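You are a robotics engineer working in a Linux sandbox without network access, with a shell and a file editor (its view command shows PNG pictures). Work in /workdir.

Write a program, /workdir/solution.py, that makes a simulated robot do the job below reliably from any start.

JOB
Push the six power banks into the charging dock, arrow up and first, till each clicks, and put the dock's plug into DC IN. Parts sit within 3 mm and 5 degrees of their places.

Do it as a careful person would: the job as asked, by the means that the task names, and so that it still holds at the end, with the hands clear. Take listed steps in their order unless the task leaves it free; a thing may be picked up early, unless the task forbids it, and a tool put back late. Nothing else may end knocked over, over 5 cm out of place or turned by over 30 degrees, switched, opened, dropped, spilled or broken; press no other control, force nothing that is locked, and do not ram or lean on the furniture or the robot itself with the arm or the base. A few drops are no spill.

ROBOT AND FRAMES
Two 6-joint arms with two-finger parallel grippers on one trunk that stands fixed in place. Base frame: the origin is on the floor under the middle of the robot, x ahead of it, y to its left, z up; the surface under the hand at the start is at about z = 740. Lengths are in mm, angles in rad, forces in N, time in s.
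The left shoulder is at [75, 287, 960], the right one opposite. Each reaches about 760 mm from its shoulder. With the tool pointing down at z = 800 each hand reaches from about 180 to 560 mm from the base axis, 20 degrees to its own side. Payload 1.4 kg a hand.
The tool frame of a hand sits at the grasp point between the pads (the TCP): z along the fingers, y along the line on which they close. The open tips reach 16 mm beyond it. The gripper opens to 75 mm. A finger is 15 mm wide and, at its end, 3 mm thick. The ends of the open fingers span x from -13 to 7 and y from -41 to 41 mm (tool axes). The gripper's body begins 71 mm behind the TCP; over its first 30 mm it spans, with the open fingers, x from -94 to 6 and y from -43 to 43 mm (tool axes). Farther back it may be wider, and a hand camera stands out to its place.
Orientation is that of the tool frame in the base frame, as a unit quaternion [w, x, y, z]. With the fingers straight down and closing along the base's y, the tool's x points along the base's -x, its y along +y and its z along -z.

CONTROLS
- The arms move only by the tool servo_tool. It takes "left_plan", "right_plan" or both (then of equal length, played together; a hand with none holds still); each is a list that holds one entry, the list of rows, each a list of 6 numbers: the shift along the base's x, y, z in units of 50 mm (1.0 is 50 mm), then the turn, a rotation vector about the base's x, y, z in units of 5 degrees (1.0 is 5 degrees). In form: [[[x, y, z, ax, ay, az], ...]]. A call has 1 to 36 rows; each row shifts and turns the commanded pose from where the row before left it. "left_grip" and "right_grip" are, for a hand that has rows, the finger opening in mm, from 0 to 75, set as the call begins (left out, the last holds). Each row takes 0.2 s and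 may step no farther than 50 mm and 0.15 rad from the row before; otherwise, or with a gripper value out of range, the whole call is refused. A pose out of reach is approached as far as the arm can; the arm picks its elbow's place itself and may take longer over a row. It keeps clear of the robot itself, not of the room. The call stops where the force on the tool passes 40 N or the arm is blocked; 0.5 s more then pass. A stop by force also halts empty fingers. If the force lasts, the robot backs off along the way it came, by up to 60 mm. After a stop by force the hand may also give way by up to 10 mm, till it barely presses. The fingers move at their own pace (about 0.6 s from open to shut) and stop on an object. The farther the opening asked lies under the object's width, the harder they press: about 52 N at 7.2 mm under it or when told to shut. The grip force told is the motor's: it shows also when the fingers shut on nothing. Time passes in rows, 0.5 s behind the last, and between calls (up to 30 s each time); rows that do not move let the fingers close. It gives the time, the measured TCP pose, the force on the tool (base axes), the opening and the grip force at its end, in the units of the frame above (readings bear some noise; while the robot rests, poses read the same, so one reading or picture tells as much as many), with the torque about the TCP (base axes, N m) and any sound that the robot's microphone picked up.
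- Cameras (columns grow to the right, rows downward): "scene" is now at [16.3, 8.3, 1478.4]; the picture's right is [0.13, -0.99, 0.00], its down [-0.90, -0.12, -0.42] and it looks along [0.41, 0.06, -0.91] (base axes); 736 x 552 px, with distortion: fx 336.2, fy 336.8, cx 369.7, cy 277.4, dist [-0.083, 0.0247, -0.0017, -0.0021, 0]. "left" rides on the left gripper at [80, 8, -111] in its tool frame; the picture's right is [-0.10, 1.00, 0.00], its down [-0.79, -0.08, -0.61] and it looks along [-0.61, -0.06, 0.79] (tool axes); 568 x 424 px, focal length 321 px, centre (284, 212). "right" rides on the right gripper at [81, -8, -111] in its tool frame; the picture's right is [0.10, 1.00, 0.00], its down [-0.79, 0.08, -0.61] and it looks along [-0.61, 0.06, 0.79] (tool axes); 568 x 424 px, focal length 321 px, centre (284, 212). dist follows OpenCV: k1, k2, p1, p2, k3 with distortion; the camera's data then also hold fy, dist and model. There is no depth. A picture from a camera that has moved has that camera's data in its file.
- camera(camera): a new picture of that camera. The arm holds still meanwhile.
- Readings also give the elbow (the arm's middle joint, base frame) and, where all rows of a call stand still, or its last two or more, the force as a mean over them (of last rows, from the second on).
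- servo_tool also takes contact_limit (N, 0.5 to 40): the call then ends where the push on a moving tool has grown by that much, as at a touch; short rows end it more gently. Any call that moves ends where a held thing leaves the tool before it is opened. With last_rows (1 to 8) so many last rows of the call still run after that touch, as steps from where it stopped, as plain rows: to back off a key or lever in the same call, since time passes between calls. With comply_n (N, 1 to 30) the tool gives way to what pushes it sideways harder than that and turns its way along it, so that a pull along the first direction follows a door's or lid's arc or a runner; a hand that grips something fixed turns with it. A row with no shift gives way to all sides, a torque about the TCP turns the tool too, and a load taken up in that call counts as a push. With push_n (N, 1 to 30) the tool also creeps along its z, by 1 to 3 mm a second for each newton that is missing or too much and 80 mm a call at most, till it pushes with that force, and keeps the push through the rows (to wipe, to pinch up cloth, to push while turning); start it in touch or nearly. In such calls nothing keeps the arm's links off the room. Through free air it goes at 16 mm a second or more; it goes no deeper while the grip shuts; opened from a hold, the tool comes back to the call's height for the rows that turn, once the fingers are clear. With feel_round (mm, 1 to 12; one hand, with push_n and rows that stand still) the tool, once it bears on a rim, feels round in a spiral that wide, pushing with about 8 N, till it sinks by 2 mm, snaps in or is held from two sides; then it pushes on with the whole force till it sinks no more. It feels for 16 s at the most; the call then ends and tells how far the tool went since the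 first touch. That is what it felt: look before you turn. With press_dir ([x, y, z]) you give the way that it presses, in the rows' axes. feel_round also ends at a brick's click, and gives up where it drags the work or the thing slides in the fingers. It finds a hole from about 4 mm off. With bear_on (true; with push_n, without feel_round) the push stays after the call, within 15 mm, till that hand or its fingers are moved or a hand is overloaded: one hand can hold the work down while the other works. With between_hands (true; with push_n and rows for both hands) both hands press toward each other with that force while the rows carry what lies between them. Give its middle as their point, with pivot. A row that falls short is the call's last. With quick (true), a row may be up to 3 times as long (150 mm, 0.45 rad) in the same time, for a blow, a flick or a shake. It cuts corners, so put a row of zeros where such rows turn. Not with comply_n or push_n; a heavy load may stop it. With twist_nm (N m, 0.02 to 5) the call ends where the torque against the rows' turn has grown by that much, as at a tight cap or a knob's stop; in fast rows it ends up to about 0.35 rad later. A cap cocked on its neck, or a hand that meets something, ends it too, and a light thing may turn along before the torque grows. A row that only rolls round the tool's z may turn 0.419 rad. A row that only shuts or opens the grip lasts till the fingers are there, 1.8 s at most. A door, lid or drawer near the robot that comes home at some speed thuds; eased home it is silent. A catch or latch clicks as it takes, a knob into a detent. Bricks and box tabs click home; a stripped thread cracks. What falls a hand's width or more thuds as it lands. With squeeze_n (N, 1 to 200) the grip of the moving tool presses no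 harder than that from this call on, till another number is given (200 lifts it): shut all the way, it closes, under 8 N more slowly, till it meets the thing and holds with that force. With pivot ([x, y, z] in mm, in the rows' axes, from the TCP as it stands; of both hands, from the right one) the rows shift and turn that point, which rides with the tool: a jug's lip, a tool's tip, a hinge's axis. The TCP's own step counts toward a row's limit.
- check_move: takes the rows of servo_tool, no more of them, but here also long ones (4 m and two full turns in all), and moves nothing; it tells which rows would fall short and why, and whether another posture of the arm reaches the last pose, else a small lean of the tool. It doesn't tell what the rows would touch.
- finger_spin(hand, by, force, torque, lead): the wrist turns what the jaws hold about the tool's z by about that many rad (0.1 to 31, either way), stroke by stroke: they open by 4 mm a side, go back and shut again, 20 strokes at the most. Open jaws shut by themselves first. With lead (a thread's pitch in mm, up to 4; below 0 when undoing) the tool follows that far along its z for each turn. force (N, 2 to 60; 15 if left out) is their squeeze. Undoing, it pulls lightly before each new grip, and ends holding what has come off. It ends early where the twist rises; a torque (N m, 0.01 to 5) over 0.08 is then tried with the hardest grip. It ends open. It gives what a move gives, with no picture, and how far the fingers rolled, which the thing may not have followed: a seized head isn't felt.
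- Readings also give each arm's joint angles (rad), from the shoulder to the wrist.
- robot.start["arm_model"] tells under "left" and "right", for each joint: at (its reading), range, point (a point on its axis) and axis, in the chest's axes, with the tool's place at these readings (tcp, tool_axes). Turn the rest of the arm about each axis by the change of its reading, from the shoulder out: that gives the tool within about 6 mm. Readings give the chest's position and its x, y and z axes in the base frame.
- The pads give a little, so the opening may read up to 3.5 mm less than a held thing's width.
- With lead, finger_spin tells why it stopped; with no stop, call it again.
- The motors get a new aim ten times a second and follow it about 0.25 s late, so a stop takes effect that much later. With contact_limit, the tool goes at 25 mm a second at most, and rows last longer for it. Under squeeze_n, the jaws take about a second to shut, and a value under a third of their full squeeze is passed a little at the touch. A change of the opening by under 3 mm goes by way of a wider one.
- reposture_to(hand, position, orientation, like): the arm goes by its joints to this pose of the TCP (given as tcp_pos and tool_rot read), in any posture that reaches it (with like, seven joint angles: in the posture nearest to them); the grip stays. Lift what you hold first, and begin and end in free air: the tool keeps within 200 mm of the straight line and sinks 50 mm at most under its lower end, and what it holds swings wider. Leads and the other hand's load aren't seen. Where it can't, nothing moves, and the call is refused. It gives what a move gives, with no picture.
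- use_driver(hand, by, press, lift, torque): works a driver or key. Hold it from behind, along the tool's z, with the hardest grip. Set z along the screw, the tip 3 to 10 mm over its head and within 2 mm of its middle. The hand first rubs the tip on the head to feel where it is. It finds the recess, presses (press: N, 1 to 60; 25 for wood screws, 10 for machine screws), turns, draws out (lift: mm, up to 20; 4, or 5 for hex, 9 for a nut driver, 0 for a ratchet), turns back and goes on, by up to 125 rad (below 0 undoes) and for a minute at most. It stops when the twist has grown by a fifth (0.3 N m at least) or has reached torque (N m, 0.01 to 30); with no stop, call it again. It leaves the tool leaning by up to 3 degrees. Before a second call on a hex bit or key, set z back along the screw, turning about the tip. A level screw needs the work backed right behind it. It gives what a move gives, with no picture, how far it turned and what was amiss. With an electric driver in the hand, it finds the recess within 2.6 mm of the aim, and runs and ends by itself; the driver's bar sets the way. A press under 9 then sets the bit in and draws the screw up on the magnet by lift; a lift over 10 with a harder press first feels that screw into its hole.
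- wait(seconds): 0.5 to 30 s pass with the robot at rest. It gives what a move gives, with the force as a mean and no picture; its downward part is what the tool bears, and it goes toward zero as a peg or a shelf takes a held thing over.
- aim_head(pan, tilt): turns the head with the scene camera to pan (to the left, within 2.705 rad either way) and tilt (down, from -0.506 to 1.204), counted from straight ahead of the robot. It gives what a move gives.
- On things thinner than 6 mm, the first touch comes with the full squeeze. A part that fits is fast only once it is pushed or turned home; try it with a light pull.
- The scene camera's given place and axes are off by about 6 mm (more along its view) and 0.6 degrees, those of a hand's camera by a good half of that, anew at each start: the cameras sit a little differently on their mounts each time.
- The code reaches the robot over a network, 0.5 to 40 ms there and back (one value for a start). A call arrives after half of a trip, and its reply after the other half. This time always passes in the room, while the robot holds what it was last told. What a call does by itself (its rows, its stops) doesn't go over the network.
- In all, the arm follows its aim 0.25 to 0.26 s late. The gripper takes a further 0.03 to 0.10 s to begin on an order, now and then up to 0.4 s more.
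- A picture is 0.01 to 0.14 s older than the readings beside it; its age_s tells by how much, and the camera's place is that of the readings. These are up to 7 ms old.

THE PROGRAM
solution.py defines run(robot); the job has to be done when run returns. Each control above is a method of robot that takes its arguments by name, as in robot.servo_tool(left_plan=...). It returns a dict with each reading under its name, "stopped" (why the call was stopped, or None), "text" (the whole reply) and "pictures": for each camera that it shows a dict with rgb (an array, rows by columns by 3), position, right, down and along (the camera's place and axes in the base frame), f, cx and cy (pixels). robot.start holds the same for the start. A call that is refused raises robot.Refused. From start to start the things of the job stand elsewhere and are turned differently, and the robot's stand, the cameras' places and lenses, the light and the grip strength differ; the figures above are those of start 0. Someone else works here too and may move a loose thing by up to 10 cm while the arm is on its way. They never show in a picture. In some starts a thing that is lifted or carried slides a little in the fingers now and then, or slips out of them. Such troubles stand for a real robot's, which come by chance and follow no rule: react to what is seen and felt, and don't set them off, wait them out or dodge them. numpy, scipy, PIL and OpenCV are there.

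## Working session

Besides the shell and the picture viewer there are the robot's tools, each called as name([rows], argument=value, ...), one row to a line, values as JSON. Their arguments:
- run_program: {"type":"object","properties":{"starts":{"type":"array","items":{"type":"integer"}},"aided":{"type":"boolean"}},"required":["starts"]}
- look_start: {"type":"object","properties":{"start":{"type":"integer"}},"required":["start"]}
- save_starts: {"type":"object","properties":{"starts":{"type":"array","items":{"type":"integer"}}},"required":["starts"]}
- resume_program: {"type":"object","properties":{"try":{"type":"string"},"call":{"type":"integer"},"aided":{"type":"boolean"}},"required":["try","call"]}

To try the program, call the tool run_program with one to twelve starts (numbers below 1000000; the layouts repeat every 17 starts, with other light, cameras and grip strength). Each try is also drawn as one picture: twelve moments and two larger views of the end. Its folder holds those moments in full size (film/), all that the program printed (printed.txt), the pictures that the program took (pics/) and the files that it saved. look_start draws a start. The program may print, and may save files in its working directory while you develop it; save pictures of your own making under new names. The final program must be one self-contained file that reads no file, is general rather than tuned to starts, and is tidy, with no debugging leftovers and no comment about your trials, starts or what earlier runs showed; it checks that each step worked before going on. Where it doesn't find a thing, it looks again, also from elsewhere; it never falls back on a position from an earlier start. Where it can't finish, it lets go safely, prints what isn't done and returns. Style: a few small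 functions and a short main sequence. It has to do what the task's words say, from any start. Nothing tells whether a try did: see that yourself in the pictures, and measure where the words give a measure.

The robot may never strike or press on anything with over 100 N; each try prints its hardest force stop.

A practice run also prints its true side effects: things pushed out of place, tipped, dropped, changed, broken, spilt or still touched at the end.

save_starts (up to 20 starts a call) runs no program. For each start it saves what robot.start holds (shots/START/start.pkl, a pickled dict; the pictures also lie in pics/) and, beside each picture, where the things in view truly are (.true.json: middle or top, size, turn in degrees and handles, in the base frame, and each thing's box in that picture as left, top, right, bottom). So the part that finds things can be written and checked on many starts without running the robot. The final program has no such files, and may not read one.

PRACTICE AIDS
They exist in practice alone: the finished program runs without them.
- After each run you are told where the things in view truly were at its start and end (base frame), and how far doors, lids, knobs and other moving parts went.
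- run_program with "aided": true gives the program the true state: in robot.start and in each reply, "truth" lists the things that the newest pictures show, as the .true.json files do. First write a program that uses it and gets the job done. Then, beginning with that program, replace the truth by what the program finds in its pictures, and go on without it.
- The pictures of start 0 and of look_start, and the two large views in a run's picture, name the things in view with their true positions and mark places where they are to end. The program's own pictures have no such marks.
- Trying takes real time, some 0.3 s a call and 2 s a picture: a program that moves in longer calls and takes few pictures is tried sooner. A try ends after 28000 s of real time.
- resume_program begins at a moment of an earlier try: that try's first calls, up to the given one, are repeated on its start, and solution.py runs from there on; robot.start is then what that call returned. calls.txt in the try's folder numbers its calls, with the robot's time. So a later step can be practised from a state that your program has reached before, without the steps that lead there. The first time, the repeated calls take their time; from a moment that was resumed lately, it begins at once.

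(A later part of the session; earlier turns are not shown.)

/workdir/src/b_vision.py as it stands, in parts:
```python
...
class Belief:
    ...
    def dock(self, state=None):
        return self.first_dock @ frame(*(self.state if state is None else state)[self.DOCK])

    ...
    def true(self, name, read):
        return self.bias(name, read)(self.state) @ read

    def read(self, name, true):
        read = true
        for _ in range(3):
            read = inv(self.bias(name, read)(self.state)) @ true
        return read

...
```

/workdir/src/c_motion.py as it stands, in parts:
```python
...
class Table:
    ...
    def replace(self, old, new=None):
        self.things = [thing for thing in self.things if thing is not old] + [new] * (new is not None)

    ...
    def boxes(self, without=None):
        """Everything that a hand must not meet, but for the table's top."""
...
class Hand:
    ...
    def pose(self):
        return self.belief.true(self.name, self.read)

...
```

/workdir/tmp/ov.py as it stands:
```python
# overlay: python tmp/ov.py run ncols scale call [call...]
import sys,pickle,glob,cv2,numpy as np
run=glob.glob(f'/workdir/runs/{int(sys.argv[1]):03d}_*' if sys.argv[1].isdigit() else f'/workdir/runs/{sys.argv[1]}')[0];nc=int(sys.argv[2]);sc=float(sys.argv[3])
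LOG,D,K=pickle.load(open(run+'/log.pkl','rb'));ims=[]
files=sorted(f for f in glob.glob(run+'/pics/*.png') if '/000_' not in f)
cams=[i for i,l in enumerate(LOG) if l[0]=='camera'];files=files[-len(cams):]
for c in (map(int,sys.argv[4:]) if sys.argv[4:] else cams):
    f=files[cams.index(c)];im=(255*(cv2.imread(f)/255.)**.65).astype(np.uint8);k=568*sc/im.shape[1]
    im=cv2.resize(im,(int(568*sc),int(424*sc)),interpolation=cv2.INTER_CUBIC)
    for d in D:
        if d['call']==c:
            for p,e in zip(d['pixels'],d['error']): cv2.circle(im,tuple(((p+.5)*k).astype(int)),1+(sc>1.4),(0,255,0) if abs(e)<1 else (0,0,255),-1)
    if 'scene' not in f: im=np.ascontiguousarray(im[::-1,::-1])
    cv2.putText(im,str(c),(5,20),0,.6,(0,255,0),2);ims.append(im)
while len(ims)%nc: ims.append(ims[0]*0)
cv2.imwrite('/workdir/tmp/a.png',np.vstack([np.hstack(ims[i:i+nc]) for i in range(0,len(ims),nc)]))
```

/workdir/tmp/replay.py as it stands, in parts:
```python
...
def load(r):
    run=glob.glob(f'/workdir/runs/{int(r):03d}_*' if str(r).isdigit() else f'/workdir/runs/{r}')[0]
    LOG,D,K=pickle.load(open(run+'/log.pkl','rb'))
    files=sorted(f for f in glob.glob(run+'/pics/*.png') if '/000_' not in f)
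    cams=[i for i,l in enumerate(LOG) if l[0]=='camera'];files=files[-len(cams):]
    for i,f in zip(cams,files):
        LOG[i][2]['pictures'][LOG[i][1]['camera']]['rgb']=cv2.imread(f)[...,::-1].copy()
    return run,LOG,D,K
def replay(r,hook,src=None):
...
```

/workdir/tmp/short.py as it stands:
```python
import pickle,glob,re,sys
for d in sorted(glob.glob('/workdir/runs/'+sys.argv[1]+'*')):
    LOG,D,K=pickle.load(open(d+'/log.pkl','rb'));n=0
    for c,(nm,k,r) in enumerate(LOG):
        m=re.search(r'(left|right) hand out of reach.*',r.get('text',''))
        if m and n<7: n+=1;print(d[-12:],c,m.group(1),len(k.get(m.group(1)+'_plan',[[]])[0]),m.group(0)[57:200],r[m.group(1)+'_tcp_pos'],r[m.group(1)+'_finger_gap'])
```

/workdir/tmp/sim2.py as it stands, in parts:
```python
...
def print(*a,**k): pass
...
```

```bash
cd /workdir && cat src/a_geometry.py && cat tmp/replay.py && cat src/dev_tail.py
```

```text
"""Load six power banks into the charging dock and put the dock's plug into DC IN.

Lengths are in mm and angles in degrees. Poses are 4x4 matrices. The dock's frame has its origin at
the middle of its front foot, x into the slots and z up; a part's x points the way it goes in.
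"""
import itertools
from collections import namedtuple

import cv2
import numpy as np
from numpy.linalg import inv, norm
from scipy.linalg import block_diag
from scipy.ndimage import map_coordinates
from scipy.spatial.transform import Rotation

# ---------------------------------------------------------------- shapes

SIGNS = np.array(list(itertools.product((-1, 1), repeat=3)))
UP = np.array([0., 0., 1.])
RANDOM = np.random.default_rng(0)
TABLE_Z = 740.
DOCK_SIZE = np.array([100., 290., 116.])
LABEL_SIZE = np.array([82., 272., 0.])
SLOTS = [np.array([0., y, z]) for z in (34., 82.) for y in (100., 22., -56.)]
JACK = np.array([0., -122., 58.])
SIDES = {"left": 1, "right": -1}
STIFFNESS = np.array([2000., 2000., 2000., 210., 240., 200.])  # N mm a degree, from shoulder to wrist
# A finger from its end upward, in tool axes: z, least x, most x, thickness.
FINGER = np.array([(16, -5.2, 5.6, 2.6), (10, -10.7, 5.6, 3.7), (-11, -28, 6.2, 7), (-22, -39, 7, 12),
                   (-39, -57, 8, 19), (-52, -96, 9, 26), (-70, -96, 9, 28)])

# nose: from the middle to the leading end; depth: how far that goes in; opening: of the fingers round it.
Part = namedtuple("Part", "name size rounding nose depth opening")
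BANK = Part("power bank", np.array([104., 52., 18.]), 2.5, 52., 67., 63.)
PLUG = Part("plug", np.array([27., 13.3, 13.3]), 2.0, 23.5, 10., 32.)
Thing = namedtuple("Thing", "part pose socket", defaults=[None])
Socket = namedtuple("Socket", "name part place")
SOCKETS = [Socket(f"slot {k + 1}", BANK, slot) for k, slot in enumerate(SLOTS)] + [Socket("DC IN", PLUG, JACK)]


class Setback(Exception):
    """A step did not work; the job may go on from a new look at the table."""


# ---------------------------------------------------------------- poses

def frame(x=0., y=0., z=0., rx=0., ry=0., rz=0.):
    """The pose with this position and this rotation vector; lists of numbers give lists of poses."""
    numbers = np.array(np.broadcast_arrays(x, y, z, rx, ry, rz), float).T
    pose = np.tile(np.eye(4), numbers.shape[:-1] + (1, 1))
    pose[..., :3, :3] = Rotation.from_rotvec(np.radians(numbers[..., 3:])).as_matrix()
    pose[..., :3, 3] = numbers[..., :3]
    return pose


def twist(pose):
    """The six numbers from which frame() makes this pose."""
    return np.concatenate([pose[..., :3, 3], Rotation.from_matrix(pose[..., :3, :3]).as_rotvec(degrees=True)], -1)


def put(pose, points):
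    return np.asarray(points, float) @ np.swapaxes(pose[..., :3, :3], -1, -2) + (
        pose[:3, 3] if pose.ndim == 2 else pose[:, None, :3, 3])


def unit(vectors):
    return vectors / (norm(vectors, axis=-1, keepdims=True) + 1e-12)


def dot(a, b):
    return (a * b).sum(-1)


def heading(pose):
    return np.degrees(np.arctan2(pose[1, 0], pose[0, 0]))


def stance(tilt, yaw=0., roll=0.):
    """The tool with its fingers down, leaning ahead by tilt."""
    return frame(rz=yaw) @ frame(rx=roll) @ frame(ry=-tilt) @ np.diag([-1., 1., -1., 1.])


def difference(a, b):
    """Shift and turn from pose a to pose b, in base axes."""
    return np.r_[b[:3, 3] - a[:3, 3], twist(b @ inv(a))[3:]]


def distance(a, b):
    step = twist(inv(a) @ b)
    return norm(step[..., :3], axis=-1) + 2.5 * norm(step[..., 3:], axis=-1)


def between(a, b, shift, turn):
    """The poses after a on the straight way to b, at most so far apart."""
    step = difference(a, b)
    count = int(np.ceil(max(norm(step[:3]) / shift, norm(step[3:]) / turn, 1)))
    return frame(*a[:3, 3]) @ frame(*np.outer(step, np.arange(1, count + 1) / count)) @ frame(*-a[:3, 3]) @ a


def grid(*axes):
    return np.stack(np.meshgrid(*axes, indexing="ij"), -1).reshape(-1, len(axes)).astype(float)


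# ---------------------------------------------------------------- the arm

ROBOT_BASE = (frame(39, 0, 830), np.array([236., 860., 60.]))
ROBOT = [ROBOT_BASE] + [(frame(55, 300 * side, 960), np.array([130., 140., 220.])) for side in SIDES.values()]


def linkage(tool, side):
    """Joint axes, points on them, and the room left to the arm's limits, for tool poses."""
    x, z, tcp = tool[..., :3, 0], tool[..., :3, 2], tool[..., :3, 3]
    foot = np.array([60., 300. * side, 960.]) + 0 * tcp
    wrist = tcp - 166.3 * z - 44. * x
    out = unit((wrist - foot) * [1, 1, 0])
    across = np.cross(UP, out)
    link = unit(z - dot(z, across)[..., None] * across)
    swivel = np.cross(link, across)
    shoulder, knuckle = foot + 20. * out, wrist - 74. * link
    upper, fore, span = 264., 252.2, norm(knuckle - shoulder, axis=-1)

    def pitch(v):
        return np.arctan2(v[..., 2], dot(v, out))

    rise = pitch(knuckle - shoulder) + np.arccos(np.clip(
        (upper ** 2 + span ** 2 - fore ** 2) / (2 * upper * span), -1, 1))
    elbow = shoulder + upper * (np.cos(rise)[..., None] * out + np.sin(rise)[..., None] * UP)
    bend = pitch(knuckle - elbow) - 0.24 - pitch(link)
    roll = np.arccos(np.clip(-dot(x, swivel), -1, 1))
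    room = np.min([(upper + fore - span) / 1.5, (span - 120) / 1.5,
                   np.degrees(1.536 - np.abs(bend)), np.degrees(2.059 - roll)], axis=0)
    return [UP + 0 * out, across, across, across, swivel, z], [foot, shoulder, elbow, knuckle, wrist, wrist], room


def torques(axes, points, place, force):
    return [dot(np.cross(place - point, force), axis) for axis, point in zip(axes, points)]


def bent(axes, points, angles):
    """The motion of the tool when the joints turn by these angles."""
    total = np.eye(4)
    for axis, point, angle in zip(axes, points, angles):
        turn = frame(0, 0, 0, *(axis * angle[..., None]).T)
        turn[..., :3, 3] = point - dot(turn[..., :3, :3], point[..., None, :])
        total = total @ turn
    return total


def hand_shape(gap, side):
    """Balls (x, y, z, radius in tool axes) that cover the fingers, the gripper and its camera."""
    balls = []
    for z in np.r_[FINGER[:, 0], 0, -30, -45]:
        least, most, thick = (np.interp(-z, -FINGER[:, 0], FINGER[:, i]) for i in (1, 2, 3))
        ys = [s * (gap / 2 + t) for s in (1, -1) for t in (0, thick)]
        balls.append(grid(np.linspace(least, most, int((most - least) / 14) + 2), ys, [z], [0]))
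    balls.append(grid(np.linspace(-85, -5, 5), np.linspace(-36, 36, 5), [-85], [14]))
    balls.append(grid([-44], [0], [-115, -140, -170], [40]))
    balls.append(grid([15, 30, 45, 60], [8 * side], [-125], [8]))
    balls.append(grid([86], [8 * side], [-123], [21]))
    return np.vstack(balls)


def part_shape(part, grip):
    """Balls that cover a part which sits at grip in the tool's frame."""
    half = part.size / 2 - 4
    centres = grid(*(np.linspace(-h, h, int(h / 7) + 2) for h in half))
    return np.c_[put(grip, centres), np.full(len(centres), 4.)]


def clearance(tools, balls, boxes):
    """For each tool pose, the least distance between balls that ride on it and boxes (pose, size)."""
    least = np.full(len(tools), np.inf)
    for pose, size in boxes:
        beyond = np.abs(put(inv(pose) @ tools, balls[:, :3])) - size / 2
        outside = np.maximum(beyond, 0)
        apart = np.sqrt(dot(outside, outside)) + np.minimum(beyond.max(-1), 0) - balls[:, 3]
        least = np.minimum(least, apart.min(-1))
    return least


# g=replay(RUN, stop_call) -> runs that run's solution.py against its log, returns (globals, frames' locals)
import sys,pickle,glob,cv2,numpy as np,copy
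np.set_printoptions(precision=2,suppress=True,linewidth=200)
class Halt(BaseException): pass
def load(r):
    run=glob.glob(f'/workdir/runs/{int(r):03d}_*' if str(r).isdigit() else f'/workdir/runs/{r}')[0]
    LOG,D,K=pickle.load(open(run+'/log.pkl','rb'))
    files=sorted(f for f in glob.glob(run+'/pics/*.png') if '/000_' not in f)
    cams=[i for i,l in enumerate(LOG) if l[0]=='camera'];files=files[-len(cams):]
    for i,f in zip(cams,files):
        LOG[i][2]['pictures'][LOG[i][1]['camera']]['rgb']=cv2.imread(f)[...,::-1].copy()
    return run,LOG,D,K
def replay(r,hook,src=None):
    run,LOG,D,K=load(r);g={};exec(open(src or run+'/solution.py').read(),g)
    class R:
        start=LOG[0][2];Refused=type('Refused',(Exception,),{});n=0
        def __getattr__(s,name):
            def call(**k):
                R.n+=1;f=sys._getframe();loc={}
                while f: loc={**f.f_locals,**loc};f=f.f_back
                if R.n>=len(LOG): raise Halt
                hook(R.n,name,g,loc);assert LOG[R.n][0]==name,(R.n,name);return LOG[R.n][2]
            return call
    try: g['_run'](g['Logged'](R()))
    except Halt: pass
    return g


# ---- dev wrapper
import pickle, traceback, time
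np.set_printoptions(precision=2, suppress=True, linewidth=200)
DEBUG, LOG, NOTES = [], [], []


def say(*a):
    NOTES.append(f"[{len(LOG) - 1}] " + " ".join(f"{x:.2f}" if isinstance(x, float) else str(x) for x in a))


class Logged:
    def __init__(self, robot):
        self.robot, self.start, self.Refused = robot, robot.start, robot.Refused
        LOG.append(("start", {}, robot.start))

    def __getattr__(self, name):
        def call(**k):
            r = getattr(self.robot, name)(**k)
            for d in DEBUG:
                d.setdefault("call", len(LOG) - 1)
            LOG.append((name, k, {a: b for a, b in r.items() if a != "pictures" or name == "camera"}))
            if r.get("stopped"):
                say("STOP", r["stopped"][:110])
            if r.get("heard"):
                say("HEARD", r["heard"])
            return r
        return call


_run = globals().get("dev_run") or run


def run(robot):
    try:
        _run(Logged(robot))
    except Exception:
        say(traceback.format_exc())
        print(traceback.format_exc()[-600:])
    finally:
        for d in DEBUG:
            d.setdefault("call", len(LOG) - 1)
        light = [dict(call=d["call"], kind=d["kind"], seen=d["seen"], jump=d["jump"], error=d["error"],
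                      pixels=d["m"].pixels, points=d["m"].points, sought=d["m"].sought) for d in DEBUG]
        for _, _, r in LOG[1:]:
            for p in r.get("pictures", {}).values():
                p.pop("rgb", None)
        pickle.dump((LOG, light, KEEP), open("log.pkl", "wb"))
        open("notes.txt", "w").write("\n".join(NOTES) + "\n")


KEEP = {}
```

```bash
cd /workdir && ls runs | tail -15; python tmp/calls.py runs/027_start102 66 80; cat tmp/calls.py
```

```text
025_start90
025_start91
026_start5
027_start102
027_start105
027_start107
027_start110
027_start111
027_start119
027_start70
027_start82
027_start90
027_start92
027_start93
027_start94
import sys,pickle,glob,numpy as np
np.set_printoptions(precision=1,suppress=True,linewidth=200)
run=glob.glob(f'/workdir/runs/{int(sys.argv[1]):03d}_*' if sys.argv[1].isdigit() else f'/workdir/runs/{sys.argv[1]}')[0]
LOG,D,K=pickle.load(open(run+'/log.pkl','rb'));last=LOG[0][2]
for i,(n,k,r) in enumerate(LOG):
    if int(sys.argv[2])<=i<=int(sys.argv[3]) and n=='servo_tool':
        h='left' if 'left_plan' in k else 'right';R=np.array(k[h+'_plan'][0])
        print(i,h[0],len(R),'ask',R.sum(0)*[50,50,50,5,5,5],'got',np.array(r[h+'_tcp_pos'])-last[h+'_tcp_pos'],'at',r[h+'_tcp_pos'],'F',r[h+'_ft_force'],'gap',r[h+'_finger_gap'],{a:b for a,b in k.items() if 'plan' not in a},(r['stopped'] or '')[:70],'t',r['time'])
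    if 'time' in r: last=rTraceback (most recent call last):
  File "/workdir/tmp/calls.py", line 3, in <module>
    run=glob.glob(f'/workdir/runs/{int(sys.argv[1]):03d}_*' if sys.argv[1].isdigit() else f'/workdir/runs/{sys.argv[1]}')[0]
        ~~~~~~~~~~~~~~~~~~~~~~~~~~~~~~~~~~~~~~~~~~~~~~~~~~~~~~~~~~~~~~~~~~~~~~~~~~~~~~~~~~~~~~~~~~~~~~~~~~~~~~~~~~~~~~~~~^^^
IndexError: list index out of range
```

```bash
cd /workdir && python tmp/calls.py 027_start102 62 80; grep -n "" runs/027_start102/notes.txt | sed -n 1,200p | awk -F'[][]' '$2>=55 && $2<=80' | cut -c1-220
```

```text
62 l 21 ask [-176.5  503.5  202.7  -14.8   28.2   51.2] got [-178.8  504.1  203.9] at [177.7, 545.6, 1021.2] F [-0.6, -2.4, -2.1] gap 75.1 {'left_grip': 75.0}  t 168.6
63 r 2 ask [-0.3  0.3 -0.2 -0.1 -0.1 -0.1] got [0. 0. 0.] at [180.3, -545.1, 1020.2] F [-0.6, -0.4, -0.4] gap 75.0 {'right_grip': 75.0}  t 169.6
65 l 4 ask [ 0.  0.  0. -0. -0.  0.] got [ 0.1 -0.4 -0.1] at [177.8, 545.2, 1021.2] F [-0.8, -0.8, -1.9] gap 62.9 {'left_grip': 63.0}  t 173.6
66 l 16 ask [ 243.2 -349.4 -188.7    9.5  -19.4  -38.3] got [ 243.8 -351.1 -185.6] at [421.6, 194.1, 835.6] F [-1.6, 1.2, 0.1] gap 62.9 {'left_grip': 63.0}  t 177.4
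68 l 3 ask [  1.4   3.  -45.9   0.6   0.1  -0.6] got [  2.6   4.3 -44.7] at [424.2, 198.4, 790.9] F [-1.8, -0.3, 1.4] gap 62.9 {'left_grip': 63.0}  t 179.0
70 l 2 ask [-1.9 -1.  -6.8  0.2  0.2 -0.3] got [-2.5 -1.1 -8.3] at [421.7, 197.3, 782.6] F [0.0, 1.1, 1.6] gap 62.9 {}  t 180.4
71 l 6 ask [  0.7   0.  -20.4  -0.2  -0.    0.2] got [  0.1   0.5 -21.2] at [421.8, 197.8, 761.4] F [-2.0, 0.2, 4.9] gap 62.9 {'contact_limit': 14}  t 182.1
72 l 4 ask [ 0.  0.  0. -0. -0.  0.] got [0.2 0.4 0.1] at [422.0, 198.2, 761.5] F [-1.7, 0.2, 5.3] gap 51.4 {'left_grip': 0.0}  t 183.6
73 l 6 ask [-0.  0. 34.  0. -0. -0.] got [-2.7  0.5 31.3] at [419.3, 198.7, 792.8] F [0.4, -0.3, -3.5] gap 51.4 {}  t 185.3
75 l 24 ask [-102.7 -235.9   -6.3    0.9    2.1  -12.8] got [ -89.6 -214.6    4.7] at [329.7, -15.9, 797.5] F [-4.6, 3.4, 16.3] gap 51.5 {}  t 198.2
76 l 22 ask [ 93.5 213.2 -13.8  -6.6   0.4  12.5] got [-16.1 -10.3  -7.3] at [313.6, -26.2, 790.2] F [0.8, -2.5, -2.5] gap 51.3 {}  t 204.2
77 l 13 ask [-12.1 -21.   -3.6   0.7  -3.7 -61.7] got [-12.  -20.5  -3.4] at [301.6, -46.7, 786.8] F [-0.1, -1.9, -1.4] gap 51.3 {}  t 208.2
79 l 7 ask [  0.5  -0.9 -21.2  -0.6   0.1  -0.7] got [  0.8  -1.2 -19.6] at [302.4, -47.9, 767.2] F [-1.1, 0.8, 3.2] gap 51.3 {'contact_limit': 10}  t 210.4
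80 l 4 ask [ 0.  0.  0.  0. -0. -0.] got [ 0.9 -0.2 -0.4] at [303.3, -48.1, 766.8] F [-1.7, 0.8, 1.0] gap 65.5 {'left_grip': 65.0}  t 212.0
36:[56] down [ 1.13 -0.3  -0.66  0.13  0.11 -0.14]
37:[57] gap 51.40
38:[58] slide (62.0,) [63.08 -0.45  0.21  0.06 -0.31  0.04] [0.9, -2.0, -0.5]
39:[59] HEARD snap
40:[59] press 9 [66.13 -0.54 -0.62  0.11  0.19 -0.04] [1.6, 0.5, 4.9] 
41:[64] patches []
42:[64] survey {'power bank': 5, 'plug': 1} [[489, 332, -8], [266, 130, 39], [427, 201, 14], [316, 329, -29], [199, -17, 77], [345, -273, 5]]
43:[64] PLAN slot 2 left 3.45 [427. 201.  14.] grasp [-10.   0.   3.   0. -32.   0.] False
44:[67] lying 0.84 2 [ 2.87 -0.08 -0.2   0.02 -0.01 -0.64]
45:[69] lying 0.88 2 [-0.7   0.37  0.26  0.02  0.02  0.03]
46:[71] down [ 0.98  0.76  0.45 -0.11 -0.02  0.31]
47:[72] gap 51.40
48:[74] held 0.80 0 [-0.4  -0.24  0.69 -0.04  0.13 -0.24]
49:[75] SETBACK advance the left arm falls short of its way 
50:[76] SETBACK recover the left arm falls short of its way 
51:[78] held 0.87 0 [-0.75  0.04 -2.14  0.53  0.07  0.32]
```

```bash
cd /workdir && cat > tmp/t40.py <<'EOF'
import sys
exec(open('tmp/replay.py').read())
run=sys.argv[1]; call=int(sys.argv[2])
def hook(n,name,g,loc):
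    if n==call:
        tw=g['twist']; hand=loc['self'] if 'self' in loc and hasattr(loc['self'],'side') else loc['hand']
        table=hand.table
        print('dock',tw(table.belief.dock()))
        for t in table.things: print(t.part.name,tw(t.pose),t.socket and t.socket.name)
        print('load',tw(hand.load.pose) if hand.load else None)
        print('goals',[tw(x) for x in loc['goals']],'margin',loc.get('margin'),'pace',loc.get('pace'))
        reads=np.array(loc['reads']); 
        tools=np.array([table.belief.true(hand.name,r) for r in reads])
        balls=g['hand_shape'](hand.gap,hand.side)
        lb=g['part_shape'](hand.load.part,hand.load.pose) if hand.load else balls
        bx=table.boxes()
        print('start',tw(hand.pose()))
        for t,r in zip(tools,reads):
            print(tw(r)[:3],tw(t)[:3],'load',tw(t@hand.load.pose) if hand.load else '', 'hand',np.array([g['clearance'](t[None],balls,[b])[0] for b in bx]).round(),'load',np.array([g['clearance'](t[None],lb,[b])[0] for b in bx]).round())
    if n==call+1:
        tw=g['twist']; hand=[h for h in loc['hands'] if h.load] or loc['hands']; hand=hand[0]; table=hand.table
        t=hand.pose();balls=g['hand_shape'](hand.gap,hand.side)
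        lb=g['part_shape'](hand.load.part,hand.load.pose) if hand.load else balls
        bx=table.boxes()
        print('END',tw(hand.read)[:3],tw(t)[:3],'load',tw(t@hand.load.pose) if hand.load else '', 'hand',np.array([g['clearance'](t[None],balls,[b])[0] for b in bx]).round(),'load',np.array([g['clearance'](t[None],lb,[b])[0] for b in bx]).round())
        raise Halt
replay(run,hook)
EOF
time python tmp/t40.py 027_start102 75
```

```text
Traceback (most recent call last):
  File "/workdir/tmp/t40.py", line 27, in <module>
    replay(run,hook)
    ~~~~~~^^^^^^^^^^
  File "<string>", line 24, in replay
  File "<string>", line 1410, in run
  File "<string>", line 1396, in fill
  File "<string>", line 1382, in attempt
  File "<string>", line 1345, in advance
  File "<string>", line 1334, in carry_out
  File "<string>", line 1265, in enter
  File "<string>", line 742, in go
  File "<string>", line 704, in move
  File "<string>", line 684, in servo
  File "<string>", line 1435, in call
  File "<string>", line 22, in call
  File "/workdir/tmp/t40.py", line 8, in hook
    print('dock',tw(table.belief.dock()))
                    ^^^^^^^^^^^^
AttributeError: 'function' object has no attribute 'belief'

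real	0m24.800s
user	0m25.579s
sys	0m0.673s
```

```bash
cd /workdir && python - <<'EOF'
s=open('tmp/t40.py').read()
s=s.replace("hand=loc['self'] if 'self' in loc and hasattr(loc['self'],'side') else loc['hand']","hand=loc['hand']")
open('tmp/t40.py','w').write(s)
s=open('tmp/replay.py').read()
print('f_locals' in s)
EOF
time python tmp/t40.py 027_start102 75
```

```text
True
dock [393.14 -53.33 741.35  -0.01   0.02  -0.29]
power bank [407.78  46.15 774.79   0.1    0.2   -0.32] slot 1
power bank [488.61 332.33 748.99  -0.     0.    -8.32] None
power bank [265.82 130.15 748.96  -0.     0.    39.08] None
power bank [315.7  328.51 748.96  -0.     0.   -29.24] None
power bank [198.62 -16.84 748.98  -0.     0.    76.58] None
plug [ 345.05 -272.65  746.66    0.     -0.      5.42] None
load [  -9.19   -0.24   16.63    0.3  -148.37   -0.14]
goals [array([344.46, 140.27, 819.59, -62.23, 144.3 ,  16.54]), array([320.18,  52.11, 816.29, -60.17, 135.54,  19.17]), array([314.25,  -1.29, 803.19, -17.62, 146.61,   6.38]), array([309.71, -30.74, 784.71,   0.07, 148.38,   0.01])] margin 12.0 pace 20
start [409.38 199.74 789.73 -16.56 148.35   5.16]
[408.1  188.15 797.1 ] [398.57 189.83 794.7 ] load [414.02 194.85 784.85   0.11   1.85  18.34] hand [ 89.  85.  38.  77. 102.  80.  79. 143. 402.] load [201.  84.  66.  83.  78.  56.  79. 189. 421.]
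[396.86 177.6  801.4 ] [387.75 179.92 799.68] load [402.45 186.4  789.53  -0.07   2.91  24.07] hand [ 84.  91.  29.  72. 117.  82.  83. 131. 392.] load [189.  95.  57.  70.  86.  48.  86. 176. 409.]
[385.59 167.06 805.71] [376.93 170.01 804.66] load [390.73 177.87 794.23  -0.25   3.97  29.79] hand [ 81.  98.  24.  67. 133.  73.  91. 122. 381.] load [177. 107.  51.  59.  94.  41.  89. 163. 397.]
[374.3  156.54 810.06] [366.1  160.09 809.64] load [378.87 169.24 798.93  -0.44   5.03  35.51] hand [ 79. 106.  19.  63. 150.  60.  99. 117. 364.] load [166. 119.  46.  49. 104.  38.  88. 152. 387.]
[363.   146.05 814.46] [355.28 150.18 814.61] load [366.88 160.5  803.65  -0.63   6.1   41.23] hand [ 79. 115.  19.  58. 167.  51. 111. 116. 349.] load [155. 133.  44.  41. 117.  42.  86. 141. 376.]
[351.7  135.58 818.93] [344.46 140.27 819.59] load [354.78 151.63 808.38  -0.82   7.17  46.95] hand [ 81. 125.  22.  53. 185.  48. 124. 119. 334.] load [145. 146.  43.  38. 131.  45.  88. 130. 367.]
[351.7  135.58 818.93] [344.46 140.27 819.59] load [354.78 151.63 808.38  -0.82   7.17  46.95] hand [ 81. 125.  22.  53. 185.  48. 124. 119. 334.] load [145. 146.  43.  38. 131.  45.  88. 130. 367.]
[346.36 117.52 818.  ] [339.61 122.64 818.93] load [350.16 134.24 808.2   -0.35   5.39  47.14] hand [ 73. 132.  18.  37. 201.  45. 141. 112. 317.] load [140. 151.  35.  29. 148.  43. 102. 114. 350.]
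[341.01  99.53 817.05] [334.75 105.01 818.27] load [345.53 116.84 808.03   0.12   3.62  47.33] hand [ 65. 139.  14.  23. 218.  45. 157. 107. 300.] load [136. 156.  27.  22. 165.  43. 118. 100. 333.]
[335.68  81.63 816.08] [329.9   87.37 817.61] load [340.89  99.43 807.87   0.59   1.84  47.5 ] hand [ 58. 146.  18.  17. 235.  48. 175. 102. 283.] load [131. 160.  19.  16. 183.  45. 134.  85. 316.]
[330.37  63.81 815.08] [325.04  69.74 816.95] load [336.23  82.02 807.71   1.06   0.06  47.67] hand [ 51. 153.  23.  18. 252.  52. 192.  97. 267.] load [127. 165.  10.  14. 200.  50. 151.  72. 299.]
[325.08  46.05 814.08] [320.19  52.11 816.29] load [331.57  64.59 807.57   1.52  -1.71  47.83] hand [ 44. 160.  29.  20. 269.  58. 209.  90. 252.] load [122. 170.  10.  15. 218.  56. 168.  62. 282.]
[325.08  46.05 814.08] [320.19  52.11 816.29] load [331.57  64.59 807.57   1.52  -1.71  47.83] hand [ 44. 160.  29.  20. 269.  58. 209.  90. 252.] load [122. 170.  10.  15. 218.  56. 168.  62. 282.]
[324.26  37.15 812.29] [319.2   43.21 814.11] load [331.73  54.49 805.33   1.43  -1.57  42.15] hand [ 34. 161.  30.  20. 274.  61. 216.  87. 256.] load [120. 168.   8.  13. 226.  63. 179.  58. 274.]
[323.47  28.23 810.53] [318.21  34.31 811.92] load [331.76  44.28 803.09   1.34  -1.41  36.46] hand [ 25. 162.  32.  20. 278.  65. 223.  84. 256.] load [119. 166.   6.  10. 236.  66. 191.  55. 266.]
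[322.7  19.3 808.8] [317.22  25.41 809.74] load [331.66  33.98 800.84   1.25  -1.26  30.77] hand [ 17. 164.  34.  23. 282.  70. 230.  81. 249.] load [118. 165.   5.   8. 246.  68. 203.  53. 259.]
[321.95  10.37 807.08] [316.23  16.51 807.56] load [331.42  23.59 798.6    1.15  -1.11  25.09] hand [ 10. 167.  35.  30. 287.  75. 238.  80. 241.] load [118. 165.   5.   6. 258.  70. 216.  51. 252.]
[321.2    1.43 805.38] [315.24   7.61 805.37] load [331.03  13.14 796.36   1.06  -0.96  19.4 ] hand [  4. 171.  36.  39. 294.  81. 246.  79. 234.] load [117. 166.   6.   4. 270.  73. 230.  51. 246.]
[320.47  -7.52 803.69] [314.25  -1.29 803.19] load [330.48   2.64 794.11   0.96  -0.81  13.71] hand [ -0. 175.  37.  36. 301.  87. 255.  78. 228.] load [118. 167.   7.   2. 283.  76. 244.  50. 239.]
[320.47  -7.52 803.69] [314.25  -1.29 803.19] load [330.48   2.64 794.11   0.96  -0.81  13.71] hand [ -0. 175.  37.  36. 301.  87. 255.  78. 228.] load [118. 167.   7.   2. 283.  76. 244.  50. 239.]
[319.18 -17.4  797.98] [312.74 -11.11 797.03] load [329.19  -8.56 787.86   0.64  -0.53   9.05] hand [ -3. 179.  38.  35. 308.  90. 264.  76. 220.] load [118. 169.   9.  -4. 297.  80. 258.  48. 232.]
[317.88 -27.29 792.26] [311.23 -20.92 790.87] load [327.78 -19.77 781.61   0.31  -0.26   4.38] hand [ -5. 184.  37.  35. 316.  92. 271.  71. 213.] load [118. 172.  12.  10. 311.  85. 272.  47. 222.]
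[316.59 -37.17 786.53] [309.71 -30.73 784.71] load [326.26 -30.99 775.37  -0.01   0.02  -0.29] hand [ -6. 189.  36.  38. 325.  93. 276.  65. 206.] load [119. 175.  15.  26. 325.  90. 286.  47. 208.]
[316.59 -37.17 786.53] [309.71 -30.73 784.71] load [326.26 -30.99 775.37  -0.01   0.02  -0.29] hand [ -6. 189.  36.  38. 325.  93. 276.  65. 206.] load [119. 175.  15.  26. 325.  90. 286.  47. 208.]
advance: the left arm falls short of its way
END [329.7 -15.9 797.5] [322.9   -9.72 796.5 ] load [340.11  -8.92 788.48   6.32  -4.36   0.05] hand [  3. 183.  38.  20. 312.  97. 262.  67. 220.] load [131. 161.   1.   4. 302.  81. 264.  59. 232.]
real	0m22.359s
user	0m23.278s
sys	0m0.560s
```

```bash
cd /workdir && (python tmp/t40.py 027_start107 110 > tmp/o1.txt 2>&1 & python tmp/t40.py 027_start70 23 > tmp/o2.txt 2>&1; wait); cut -c1-230 tmp/o1.txt | tail -22; echo; cut -c1-230 tmp/o2.txt | tail -22; python tmp/calls.py 027_start70 18 26;  python tmp/calls.py 027_start111 88 100
```

```text
[305.56 -22.4  807.27] [302.13 -37.91 796.72] load [308.39 -31.98 788.21  -0.06   0.77  50.3 ] hand [ 38. 194.  49.  33.  60. 115. 136.  53. 277.] load [100. 200.  40.  17.  65. 192. 115.  42. 312.]
[302.82 -40.56 813.93] [298.35 -55.53 803.5 ] load [304.49 -49.48 794.99   0.13   0.85  51.2 ] hand [ 36. 197.  55.  38.  55. 104. 155.  60. 266.] load [ 96. 204.  44.  12.  57. 176. 130.  39. 297.]
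[300.11 -58.79 820.58] [294.56 -73.15 810.28] load [300.59 -66.99 801.77   0.31   0.93  52.1 ] hand [ 34. 200.  61.  44.  49.  96. 173.  64. 256.] load [ 93. 208.  48.  19.  50. 160. 146.  41. 283.]
[297.4  -77.1  827.22] [290.78 -90.78 817.06] load [296.69 -84.49 808.55   0.5    1.02  53.  ] hand [ 32. 203.  66.  52.  49.  91. 192.  61. 247.] load [ 89. 212.  52.  26.  45. 145. 162.  44. 269.]
[294.7  -95.51 833.83] [ 287.   -108.4   823.85] load [ 292.79 -102.    815.34    0.69    1.1    53.9 ] hand [ 31. 206.  71.  64.  55.  89. 211.  62. 239.] load [ 86. 216.  56.  34.  43. 130. 180.  50. 256.]
[ 291.99 -114.03  840.4 ] [ 283.22 -126.02  830.63] load [ 288.88 -119.51  822.12    0.88    1.18   54.8 ] hand [ 29. 209.  76.  79.  61.  92. 230.  64. 233.] load [ 82. 220.  60.  42.  42. 118. 197.  56. 244.]
[ 291.99 -114.03  840.4 ] [ 283.22 -126.02  830.63] load [ 288.88 -119.51  822.12    0.88    1.18   54.8 ] hand [ 29. 209.  76.  79.  61.  92. 230.  64. 233.] load [ 82. 220.  60.  42.  42. 118. 197.  56. 244.]
[ 300.67 -130.77  833.22] [ 291.04 -142.23  823.64] load [ 297.15 -136.36  814.97    0.62    2.2    49.64] hand [ 26. 200.  66.  85.  51.  87. 243.  61. 221.] load [ 88. 209.  49.  41.  27. 104. 214.  50. 227.]
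[ 309.29 -147.52  826.05] [ 298.87 -158.43  816.65] load [ 305.35 -153.25  807.83    0.36    3.2    44.47] hand [ 25. 191.  57.  92.  42.  82. 257.  59. 204.] load [ 95. 199.  39.  44.  14.  90. 233.  44. 211.]
[ 317.87 -164.29  818.88] [ 306.7  -174.64  809.67] load [ 313.49 -170.16  800.69    0.1     4.18   39.3 ] hand [ 24. 182.  48.  91.  41.  78. 271.  59. 188.] load [101. 189.  29.  46.   4.  77. 253.  39. 195.]
[ 326.38 -181.05  811.72] [ 314.52 -190.84  802.68] load [ 321.57 -187.11  793.55   -0.16    5.15   34.13] hand [ 24. 174.  37.  95.  50.  73. 287.  60. 172.] load [108. 179.  19.  58.  -2.  64. 273.  39. 180.]
[ 334.83 -197.8   804.57] [ 322.35 -207.05  795.69] load [ 329.57 -204.08  786.42   -0.41    6.1    28.96] hand [ 25. 167.  27. 102.  45.  68. 303.  63. 156.] load [116. 170.  10.  75.  -1.  52. 295.  45. 163.]
[ 334.83 -197.8   804.57] [ 322.35 -207.05  795.69] load [ 329.57 -204.08  786.42   -0.41    6.1    28.96] hand [ 25. 167.  27. 102.  45.  68. 303.  63. 156.] load [116. 170.  10.  75.  -1.  52. 295.  45. 163.]
[ 334.07 -198.12  802.77] [ 322.05 -207.54  793.61] load [ 329.67 -205.21  784.47   -0.35    5.09   23.93] hand [ 17. 171.  30. 101.  43.  67. 303.  62. 159.] load [117. 170.  10.  79.   1.  51. 300.  41. 163.]
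[ 333.27 -198.39  800.9 ] [ 321.75 -208.04  791.52] load [ 329.7  -206.38  782.53   -0.28    4.07   18.91] hand [ 11. 176.  33. 101.  40.  68. 301.  62. 161.] load [117. 170.  10.  83.   6.  50. 305.  37. 162.]
[ 332.46 -198.61  798.94] [ 321.45 -208.54  789.44] load [ 329.68 -207.58  780.59   -0.21    3.06   13.89] hand [  6. 181.  37. 101.  38.  68. 298.  61. 160.] load [118. 170.  10.  88.  10.  49. 309.  34. 160.]
[ 331.63 -198.78  796.91] [ 321.16 -209.04  787.36] load [ 329.59 -208.8   778.66   -0.15    2.05    8.87] hand [  1. 187.  41. 101.  36.  65. 294.  61. 158.] load [119. 171.  11.  93.  15.  49. 311.  32. 156.]
[ 330.79 -198.91  794.8 ] [ 320.86 -209.53  785.27] load [ 329.43 -210.03  776.72   -0.08    1.04    3.85] hand [ -2. 193.  45. 101.  35.  63. 290.  57. 157.] load [120. 173.  13.  98.  20.  50. 310.  31. 150.]
[ 329.96 -199.01  792.6 ] [ 320.56 -210.03  783.19] load [ 329.2  -211.28  774.79   -0.02    0.03   -1.17] hand [ -4. 199.  49. 102.  34.  61. 286.  49. 156.] load [121. 175.  15. 103.  26.  50. 307.  30. 145.]
[ 329.96 -199.01  792.6 ] [ 320.56 -210.03  783.19] load [ 329.2  -211.28  774.79   -0.02    0.03   -1.17] hand [ -4. 199.  49. 102.  34.  61. 286.  49. 156.] load [121. 175.  15. 103.  26.  50. 307.  30. 145.]
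advance: the right arm falls short of its way
END [ 337.9 -171.   805.5] [ 330.07 -182.25  795.52] load [ 339.19 -182.17  787.54    6.76   -3.05    1.16] hand [  5. 193.  47.  73.  20.  80. 269.  44. 181.] load [130. 165.   5.  72.  -1.  81. 281.  42. 177.]

dock [ 520.16 -156.47  740.57   -0.02    0.01   -0.18]
power bank [349.65  50.57 748.97  -0.     0.    29.77] None
power bank [ 377.86 -106.54  748.97    0.      0.    103.42] None
power bank [375.66 220.39 748.97  -0.     0.     4.48] None
power bank [532.98 236.56 748.99  -0.     0.   -44.19] None
power bank [ 387.36 -302.28  748.98    0.      0.    -88.07] None
plug [ 461.37 -385.56  746.66    0.     -0.     -4.74] None
power bank [533.8   43.9  749.43   0.03   0.06   6.55] None
load None
goals [array([490.82,  39.81, 762.93, -11.54, 137.14,  -6.55])] margin None pace 5
start [490.38  40.19 785.61 -11.38 137.31  -6.24]
[474.49  46.07 768.81] [490.45  40.1  781.07] load  hand [166. 149.  15.  35.  89. 114. 118. 245. 367.   5.] load [166. 149.  15.  35.  89. 114. 118. 245. 367.   5.]
[474.5   46.05 764.12] [490.54  40.03 776.53] load  hand [166. 149.  14.  30.  86. 112. 118. 244. 367.   4.] load [166. 149.  14.  30.  86. 112. 118. 244. 367.   4.]
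[474.5   46.03 759.44] [490.63  39.95 772.  ] load  hand [166. 149.  14.  26.  84. 110. 117. 243. 366.   4.] load [166. 149.  14.  26.  84. 110. 117. 243. 366.   4.]
[474.5   46.01 754.75] [490.72  39.87 767.46] load  hand [166. 149.  12.  21.  82. 109. 115. 242. 365.   4.] load [166. 149.  12.  21.  82. 109. 115. 242. 365.   4.]
[474.5   45.99 750.07] [490.81  39.8  762.93] load  hand [166. 149.  11.  17.  80. 107. 113. 240. 364.   4.] load [166. 149.  11.  17.  80. 107. 113. 240. 364.   4.]
[474.5   45.99 750.07] [490.81  39.8  762.93] load  hand [166. 149.  11.  17.  80. 107. 113. 240. 364.   4.] load [166. 149.  11.  17.  80. 107. 113. 240. 364.   4.]
advance: the left arm falls short of its way
END [493.4  38.7 763.7] [507.97  33.3  778.18] load  hand [181. 141.   8.  19.  72. 119. 118. 241. 361.  -1.] load [181. 141.   8.  19.  72. 119. 118. 241. 361.  -1.]
18 l 23 ask [ 290.5 -496.  -194.     5.9  -24.5  -48. ] got [ 290.2 -495.1 -194. ] at [470.6, 49.5, 825.8] F [-2.8, 1.7, 0.4] gap 63.0 {'left_grip': 63.0}  t 49.9
20 l 3 ask [  3.2  -2.8 -47.8   0.9  -0.3  -0.1] got [  3.7  -3.3 -46.6] at [474.3, 46.2, 779.2] F [1.1, -1.4, 0.2] gap 63.0 {'left_grip': 63.0}  t 51.6
22 l 2 ask [ 0.8 -1.  -6.1 -0.3 -0.1 -0.4] got [ 0.2 -0.1 -5.7] at [474.5, 46.1, 773.5] F [0.2, 0.0, 1.2] gap 63.0 {}  t 53.2
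23 l 6 ask [ -0.   -0.1 -23.4  -0.2  -0.1   0.1] got [18.9 -7.4 -9.8] at [493.4, 38.7, 763.7] F [-1.4, 0.8, 9.7] gap 62.8 {'contact_limit': 14}  t 54.9
24 l 5 ask [ 0.5 -0.4 25.8 -0.1 -0.1 -0. ] got [-17.4   7.7   9.5] at [476.0, 46.4, 773.2] F [0.5, -0.6, -1.6] gap 62.8 {}  t 56.5
25 l 5 ask [ 0.5 -0.4 25.7 -0.  -0.1 -0. ] got [ 0.5 -1.1 24.7] at [476.5, 45.3, 797.9] F [0.3, 0.4, -1.0] gap 62.8 {}  t 58.0
26 r 2 ask [ 0. -0.  0.  0. -0.  0.] got [0. 0. 0.] at [180.0, -545.3, 1019.7] F [-0.5, 0.9, 0.3] gap 75.4 {}  t 58.9
88 l 6 ask [  0.9  -0.7 -20.4  -0.1  -0.5   0.1] got [  2.1   0.1 -20. ] at [481.2, 283.4, 762.5] F [2.6, 0.4, -1.8] gap 63.2 {'contact_limit': 14}  t 249.2
89 l 4 ask [0. 0. 0. 0. 0. 0.] got [ 0.   0.  -0.1] at [481.2, 283.4, 762.4] F [-0.4, -0.4, 0.2] gap 51.8 {'left_grip': 0.0}  t 250.7
90 l 6 ask [-0.3  0.  33.8  0.   0.  -0. ] got [-3.8  0.8 30.1] at [477.4, 284.2, 792.5] F [-0.3, -0.9, -2.4] gap 51.8 {}  t 252.5
92 l 36 ask [-162.  -306.5   39.3   -3.8   -0.5  -57.3] got [-161.2 -305.3   40.9] at [316.2, -21.1, 833.4] F [-2.6, 2.5, -0.5] gap 50.7 {}  t 274.6
93 l 21 ask [   4.5 -145.6  -40.3   -0.1    2.1   62.7] got [   5.1 -146.1  -40.1] at [321.3, -167.2, 793.3] F [0.5, -2.1, -1.8] gap 50.7 {}  t 279.3
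95 l 6 ask [ 8.3 -0.6 10.2 -0.5 -6.9  0.7] got [-1.8  0.4  3.2] at [319.5, -166.8, 796.5] F [1.0, -0.6, -2.6] gap 50.7 {}  t 281.0
96 l 36 ask [ 70.8 339.    2.5   7.1  -2.1 -57.5] got [ 0.  -0.3  0.6] at [319.5, -167.1, 797.1] F [0.2, 0.0, -2.1] gap 50.7 {}  t 301.9
97 l 7 ask [  0.1  -0.3 -20.5  -0.   -0.    0. ] got [  0.9  -0.1 -16. ] at [320.4, -167.2, 781.1] F [0.5, -2.0, -1.2] gap 50.7 {'contact_limit': 8} stopped in row 7 (left hand): the force on the tool changed by as much t 304.2
98 l 4 ask [ 0.  0.  0.  0. -0.  0.] got [-0.1 -0.1 -0.1] at [320.3, -167.3, 781.0] F [0.6, -1.3, -1.3] gap 65.0 {'left_grip': 65.0}  t 305.8
99 l 5 ask [-12.3   0.5  31.7  -0.    0.   -0. ] got [-0.2  0.3  0.4] at [320.1, -167.0, 781.4] F [0.9, -0.1, -0.4] gap 65.0 {}  t 306.5
100 r 2 ask [ 0.  0.  0. -0. -0. -0.] got [0.  0.  0.1] at [180.5, -545.8, 1019.8] F [0.1, 1.0, -0.7] gap 75.1 {}  t 307.5
```

```bash
cd /workdir && cat tmp/sim.py; python tmp/short.py 027 | head -40
```

```text
# kinematic dry run of the whole program: python tmp/sim.py seed layouts...
import sys,glob,pickle,time,os
os.environ['OMP_NUM_THREADS']='1';os.environ['OPENBLAS_NUM_THREADS']='1'
exec("".join(open(f).read() for f in sorted(glob.glob('/workdir/src/[a-d]_*.py'))))
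np.set_printoptions(precision=0,suppress=True,linewidth=200)
L=pickle.load(open('/workdir/tmp/lay.pkl','rb'));DEBUG=[];OUT=[];ST={}
def say(*a):
    if a[0]=='SETBACK': OUT.append(m) if (m:=f'!{a[1]}:{a[2]}') not in OUT[-1:] else 0
_print=print
def print(*a,**k): pass
class R:
    Refused=type('Refused',(Exception,),{})
    start={f'{n}_{k}':v for n in SIDES for k,v in dict(tool_rot=[0,0,1,0],tcp_pos=[280,120*SIDES[n],1018],finger_gap=75).items()}
    def camera(s,**k): pass
def desc(p):
    g=p.grasp.taking@frame(*PAD);z=g[:3,2];return f"{p.hand.name[0]}{p.score:.0f}/a{g[0,3]:.0f}t{np.degrees(np.arctan2(abs(z[0]),-z[2])):.0f}"+('r' if abs(z[1])>.05 else '')+('B' if g[1,1]<0 else '')+('>' if p.spot is not None else '')+('+' if p.thing.socket else '')
def servo(self,reads,gap=None,touching=False,**o):
    ST['rows']+=len(reads);self.aim=self.read=reads[-1]
    if self.load: ST['high']=max(ST['high'],max((self.belief.true(self.name,r)@self.load.pose)[2,3] for r in reads)-749)
    if gap is not None: self.gap=gap if gap else ST['part'].size[1]
    return dict(stopped=None,left_ft_force=0,right_ft_force=0)
Hand.reply=dict(stopped=None,left_ft_force=0,right_ft_force=0);Hand.servo=servo;Hand.look=lambda s:None
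def survey(robot,table,hands,part):
    for h in hands: park(h)
    if table.belief.first_dock is None:
        ST['tab']=table;table.belief.first_dock=ST['D'];table.things=ST['things']
        for n in SIDES: table.belief.state[Belief.OFFSET[n]]=rng.normal(size=6)*[.8,.8,.8,2.5,1.5,2.5]
    return []
def teach(h): h.taught=True
inspect=lambda *a:None
see_arrow=see_dock=lambda *a:True;see_held=lambda *a:True;see_lying=see_fitted=lambda h,v,t:t
Belief.sight=lambda *a,**k:Sight(np.eye(4),0,None,None)
_take=take
def take(p): OUT.append(desc(p));ST['part']=p.thing.part;_take(p)
_drag=drag
def drag(p): OUT.append('DRAG'+p.hand.name[0]+str(twist(p.spot)[[0,1]]));ST['part']=p.thing.part;_drag(p);p.hand.table.replace(p.thing,Thing(p.thing.part,p.spot))
def press(h,s,f): slide(h,s,s.part.depth);h.clicked=True
_route=route
def route(*a):
    t=time.time();w=_route(*a);ST['rt']+=time.time()-t;ST['nr']+=1
    if not w: OUT.append('~')
    else:
        p=[a[0]]+w;ST['detour']=max(ST['detour'],sum(distance(x,y) for x,y in zip(p,p[1:]))-distance(a[0],a[1]))
    return w
seed=int(sys.argv[1])
for k in (map(int,sys.argv[2:]) if sys.argv[2:] else L):
    l=L[k];rng=np.random.default_rng(seed*100+k);G=frame(*rng.normal(size=2)*7);OUT.clear();t0=time.time()
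    ST.update(D=G@l['D'],things=[Thing(BANK,G@b) for b in l['B']]+[Thing(PLUG,G@l['plug']@frame(-5))],rows=0,rt=0,nr=0,high=0,detour=0)
    if seed>=100:
        for _ in range(2):
            j=rng.integers(6)
            for _ in range(200):
                a=rng.uniform(0,6.3);d=rng.uniform(30,100);q=frame(d*np.cos(a),d*np.sin(a))@ST['things'][j].pose@frame(rz=rng.normal()*15)
                bx=[(t.pose,t.part.size) for i,t in enumerate(ST['things']) if i!=j]+[(ST['D']@frame(50,0,58),DOCK_SIZE)]
                if q[0,3]>215 and clearance(q[None],part_shape(BANK,np.eye(4)),bx)[0]>8: ST['things'][j]=Thing(BANK,q);break
    run(R())
    if 'reach' in ' '.join(OUT): _print([twist(t.pose)[[0,1,5]] for t in ST['tab'].things if not t.socket],twist(ST['D'])[[0,1,5]])
    _print(k,f"{time.time()-t0:.0f}s rt{ST['rt']:.0f} rows{ST['rows']} hi{ST['high']:.0f} det{ST['detour']:.0f}",' '.join(OUT)[:400],flush=True)
027_start102 76 left 22  row 3 (row 3: the arm would meet the robot's body; short by 5.0 mm and 0.087 rad) [313.6, -26.2, 790.2] 51.3
027_start102 96 right 12 : row 5 (row 5: the arm would meet the robot's body; short by 1.0 mm and 0.052 rad) [304.9, -12.5, 792.6] 51.3
027_start111 95 left 6  row 2 (row 2: the arm would meet the robot's body; short by 5.0 mm and 0.052 rad) [319.5, -166.8, 796.5] 50.7
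027_start111 96 left 36  row 1 (row 1: the arm would meet the robot's body; short by 7.0 mm and 0.087 rad) [319.5, -167.1, 797.1] 50.7
027_start111 99 left 5  row 1 (row 1: the arm would meet the robot's body; short by 8.0 mm and 0.0 rad) [320.1, -167.0, 781.4] 65.0
/027_start93 46 right 20 : row 19 (row 19: the arm would meet the robot's body; short by 4.0 mm and 0.105 rad) [316.5, 55.7, 791.9] 51.4
```

```bash
cd /workdir && awk -F'[][]' '$2>=14 && $2<=50' runs/027_start70/notes.txt | cut -c1-240; python tmp/ov.py 027_start70 2 1 19 21; ls -la tmp/a.png
```

```text
[16] patches []
[16] survey {'power bank': 6, 'plug': 1} [[350, 51, 30], [378, -107, 103], [376, 220, 4], [533, 237, -44], [532, 51, 6], [387, -302, -88], [461, -386, -5]]
[16] PLAN slot 1 left 7.75 [532.  51.   6.] grasp [-35.   0.   7.  -8. -42.   3.] False
[19] lying 0.88 2 [-0.19 -5.84  0.02  0.01  0.03  0.3 ]
[21] lying 0.84 2 [ 1.27 -1.    0.41  0.02  0.03 -0.07]
[23] SETBACK advance the left arm falls short of its way 
[24] SETBACK recover the left arm falls short of its way 
[29] patches []
[29] survey {'power bank': 6, 'plug': 1} [[349, 43, 30], [379, -113, 104], [374, 213, 6], [389, -309, -89], [530, 230, -43], [540, 43, 7], [466, -393, -6]]
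[32] inspect 0.80 [540.  45. 749.  15.  -2.   8.] [544.  42. 747.   1.  -0.   7.]
[33] PLAN slot 1 right 2.15 [544.  42.   7.] grasp [-40.   0.   7.  -8. -38.   3.] False
[36] lying 0.86 2 [ 0.77  0.36 -0.37 -0.02 -0.03 -0.38]
[38] lying 0.90 2 [ 0.95 -0.22  0.38  0.   -0.   -0.14]
[40] down [-0.19 -1.   -0.17 -0.13  0.06  0.09]
[41] gap 52.30
[43] held 0.91 0 [ 0.61 -0.26  0.27 -0.29  0.2   0.89]
[45] held 0.70 0 [-0.28 -0.03 -0.39 -0.04 -0.04  0.04]
[45] align True [-16.51   0.16   0.43   0.27   0.44   0.22]
[46] slide (-14, -4) [-3.02  0.07  3.07  0.03 -0.47 -0.21] [-1.9, -0.7, -0.2]
[47] slide (-14, -4) [-4.65  0.47  1.45  0.44  0.02  0.02] [-2.1, -1.3, -1.2]
[48] held 0.67 0 [ 0.   -0.23  0.14 -0.06  0.09 -0.13]
[48] align True [-5.42  1.11  1.43  0.37  0.15  0.12]
[49] slide (-14, -4) [-3.39  0.38  1.21 -0.15  0.2   0.12] [-2.1, -1.4, 0.6]
[50] held 0.66 0 [-0.22 -0.11  0.12 -0.06 -0.   -0.04]
[50] align True [-3.8   0.42  1.17 -0.22  0.23  0.18]
-rw-r--r-- 1 agent agent 566928 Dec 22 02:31 tmp/a.png
```

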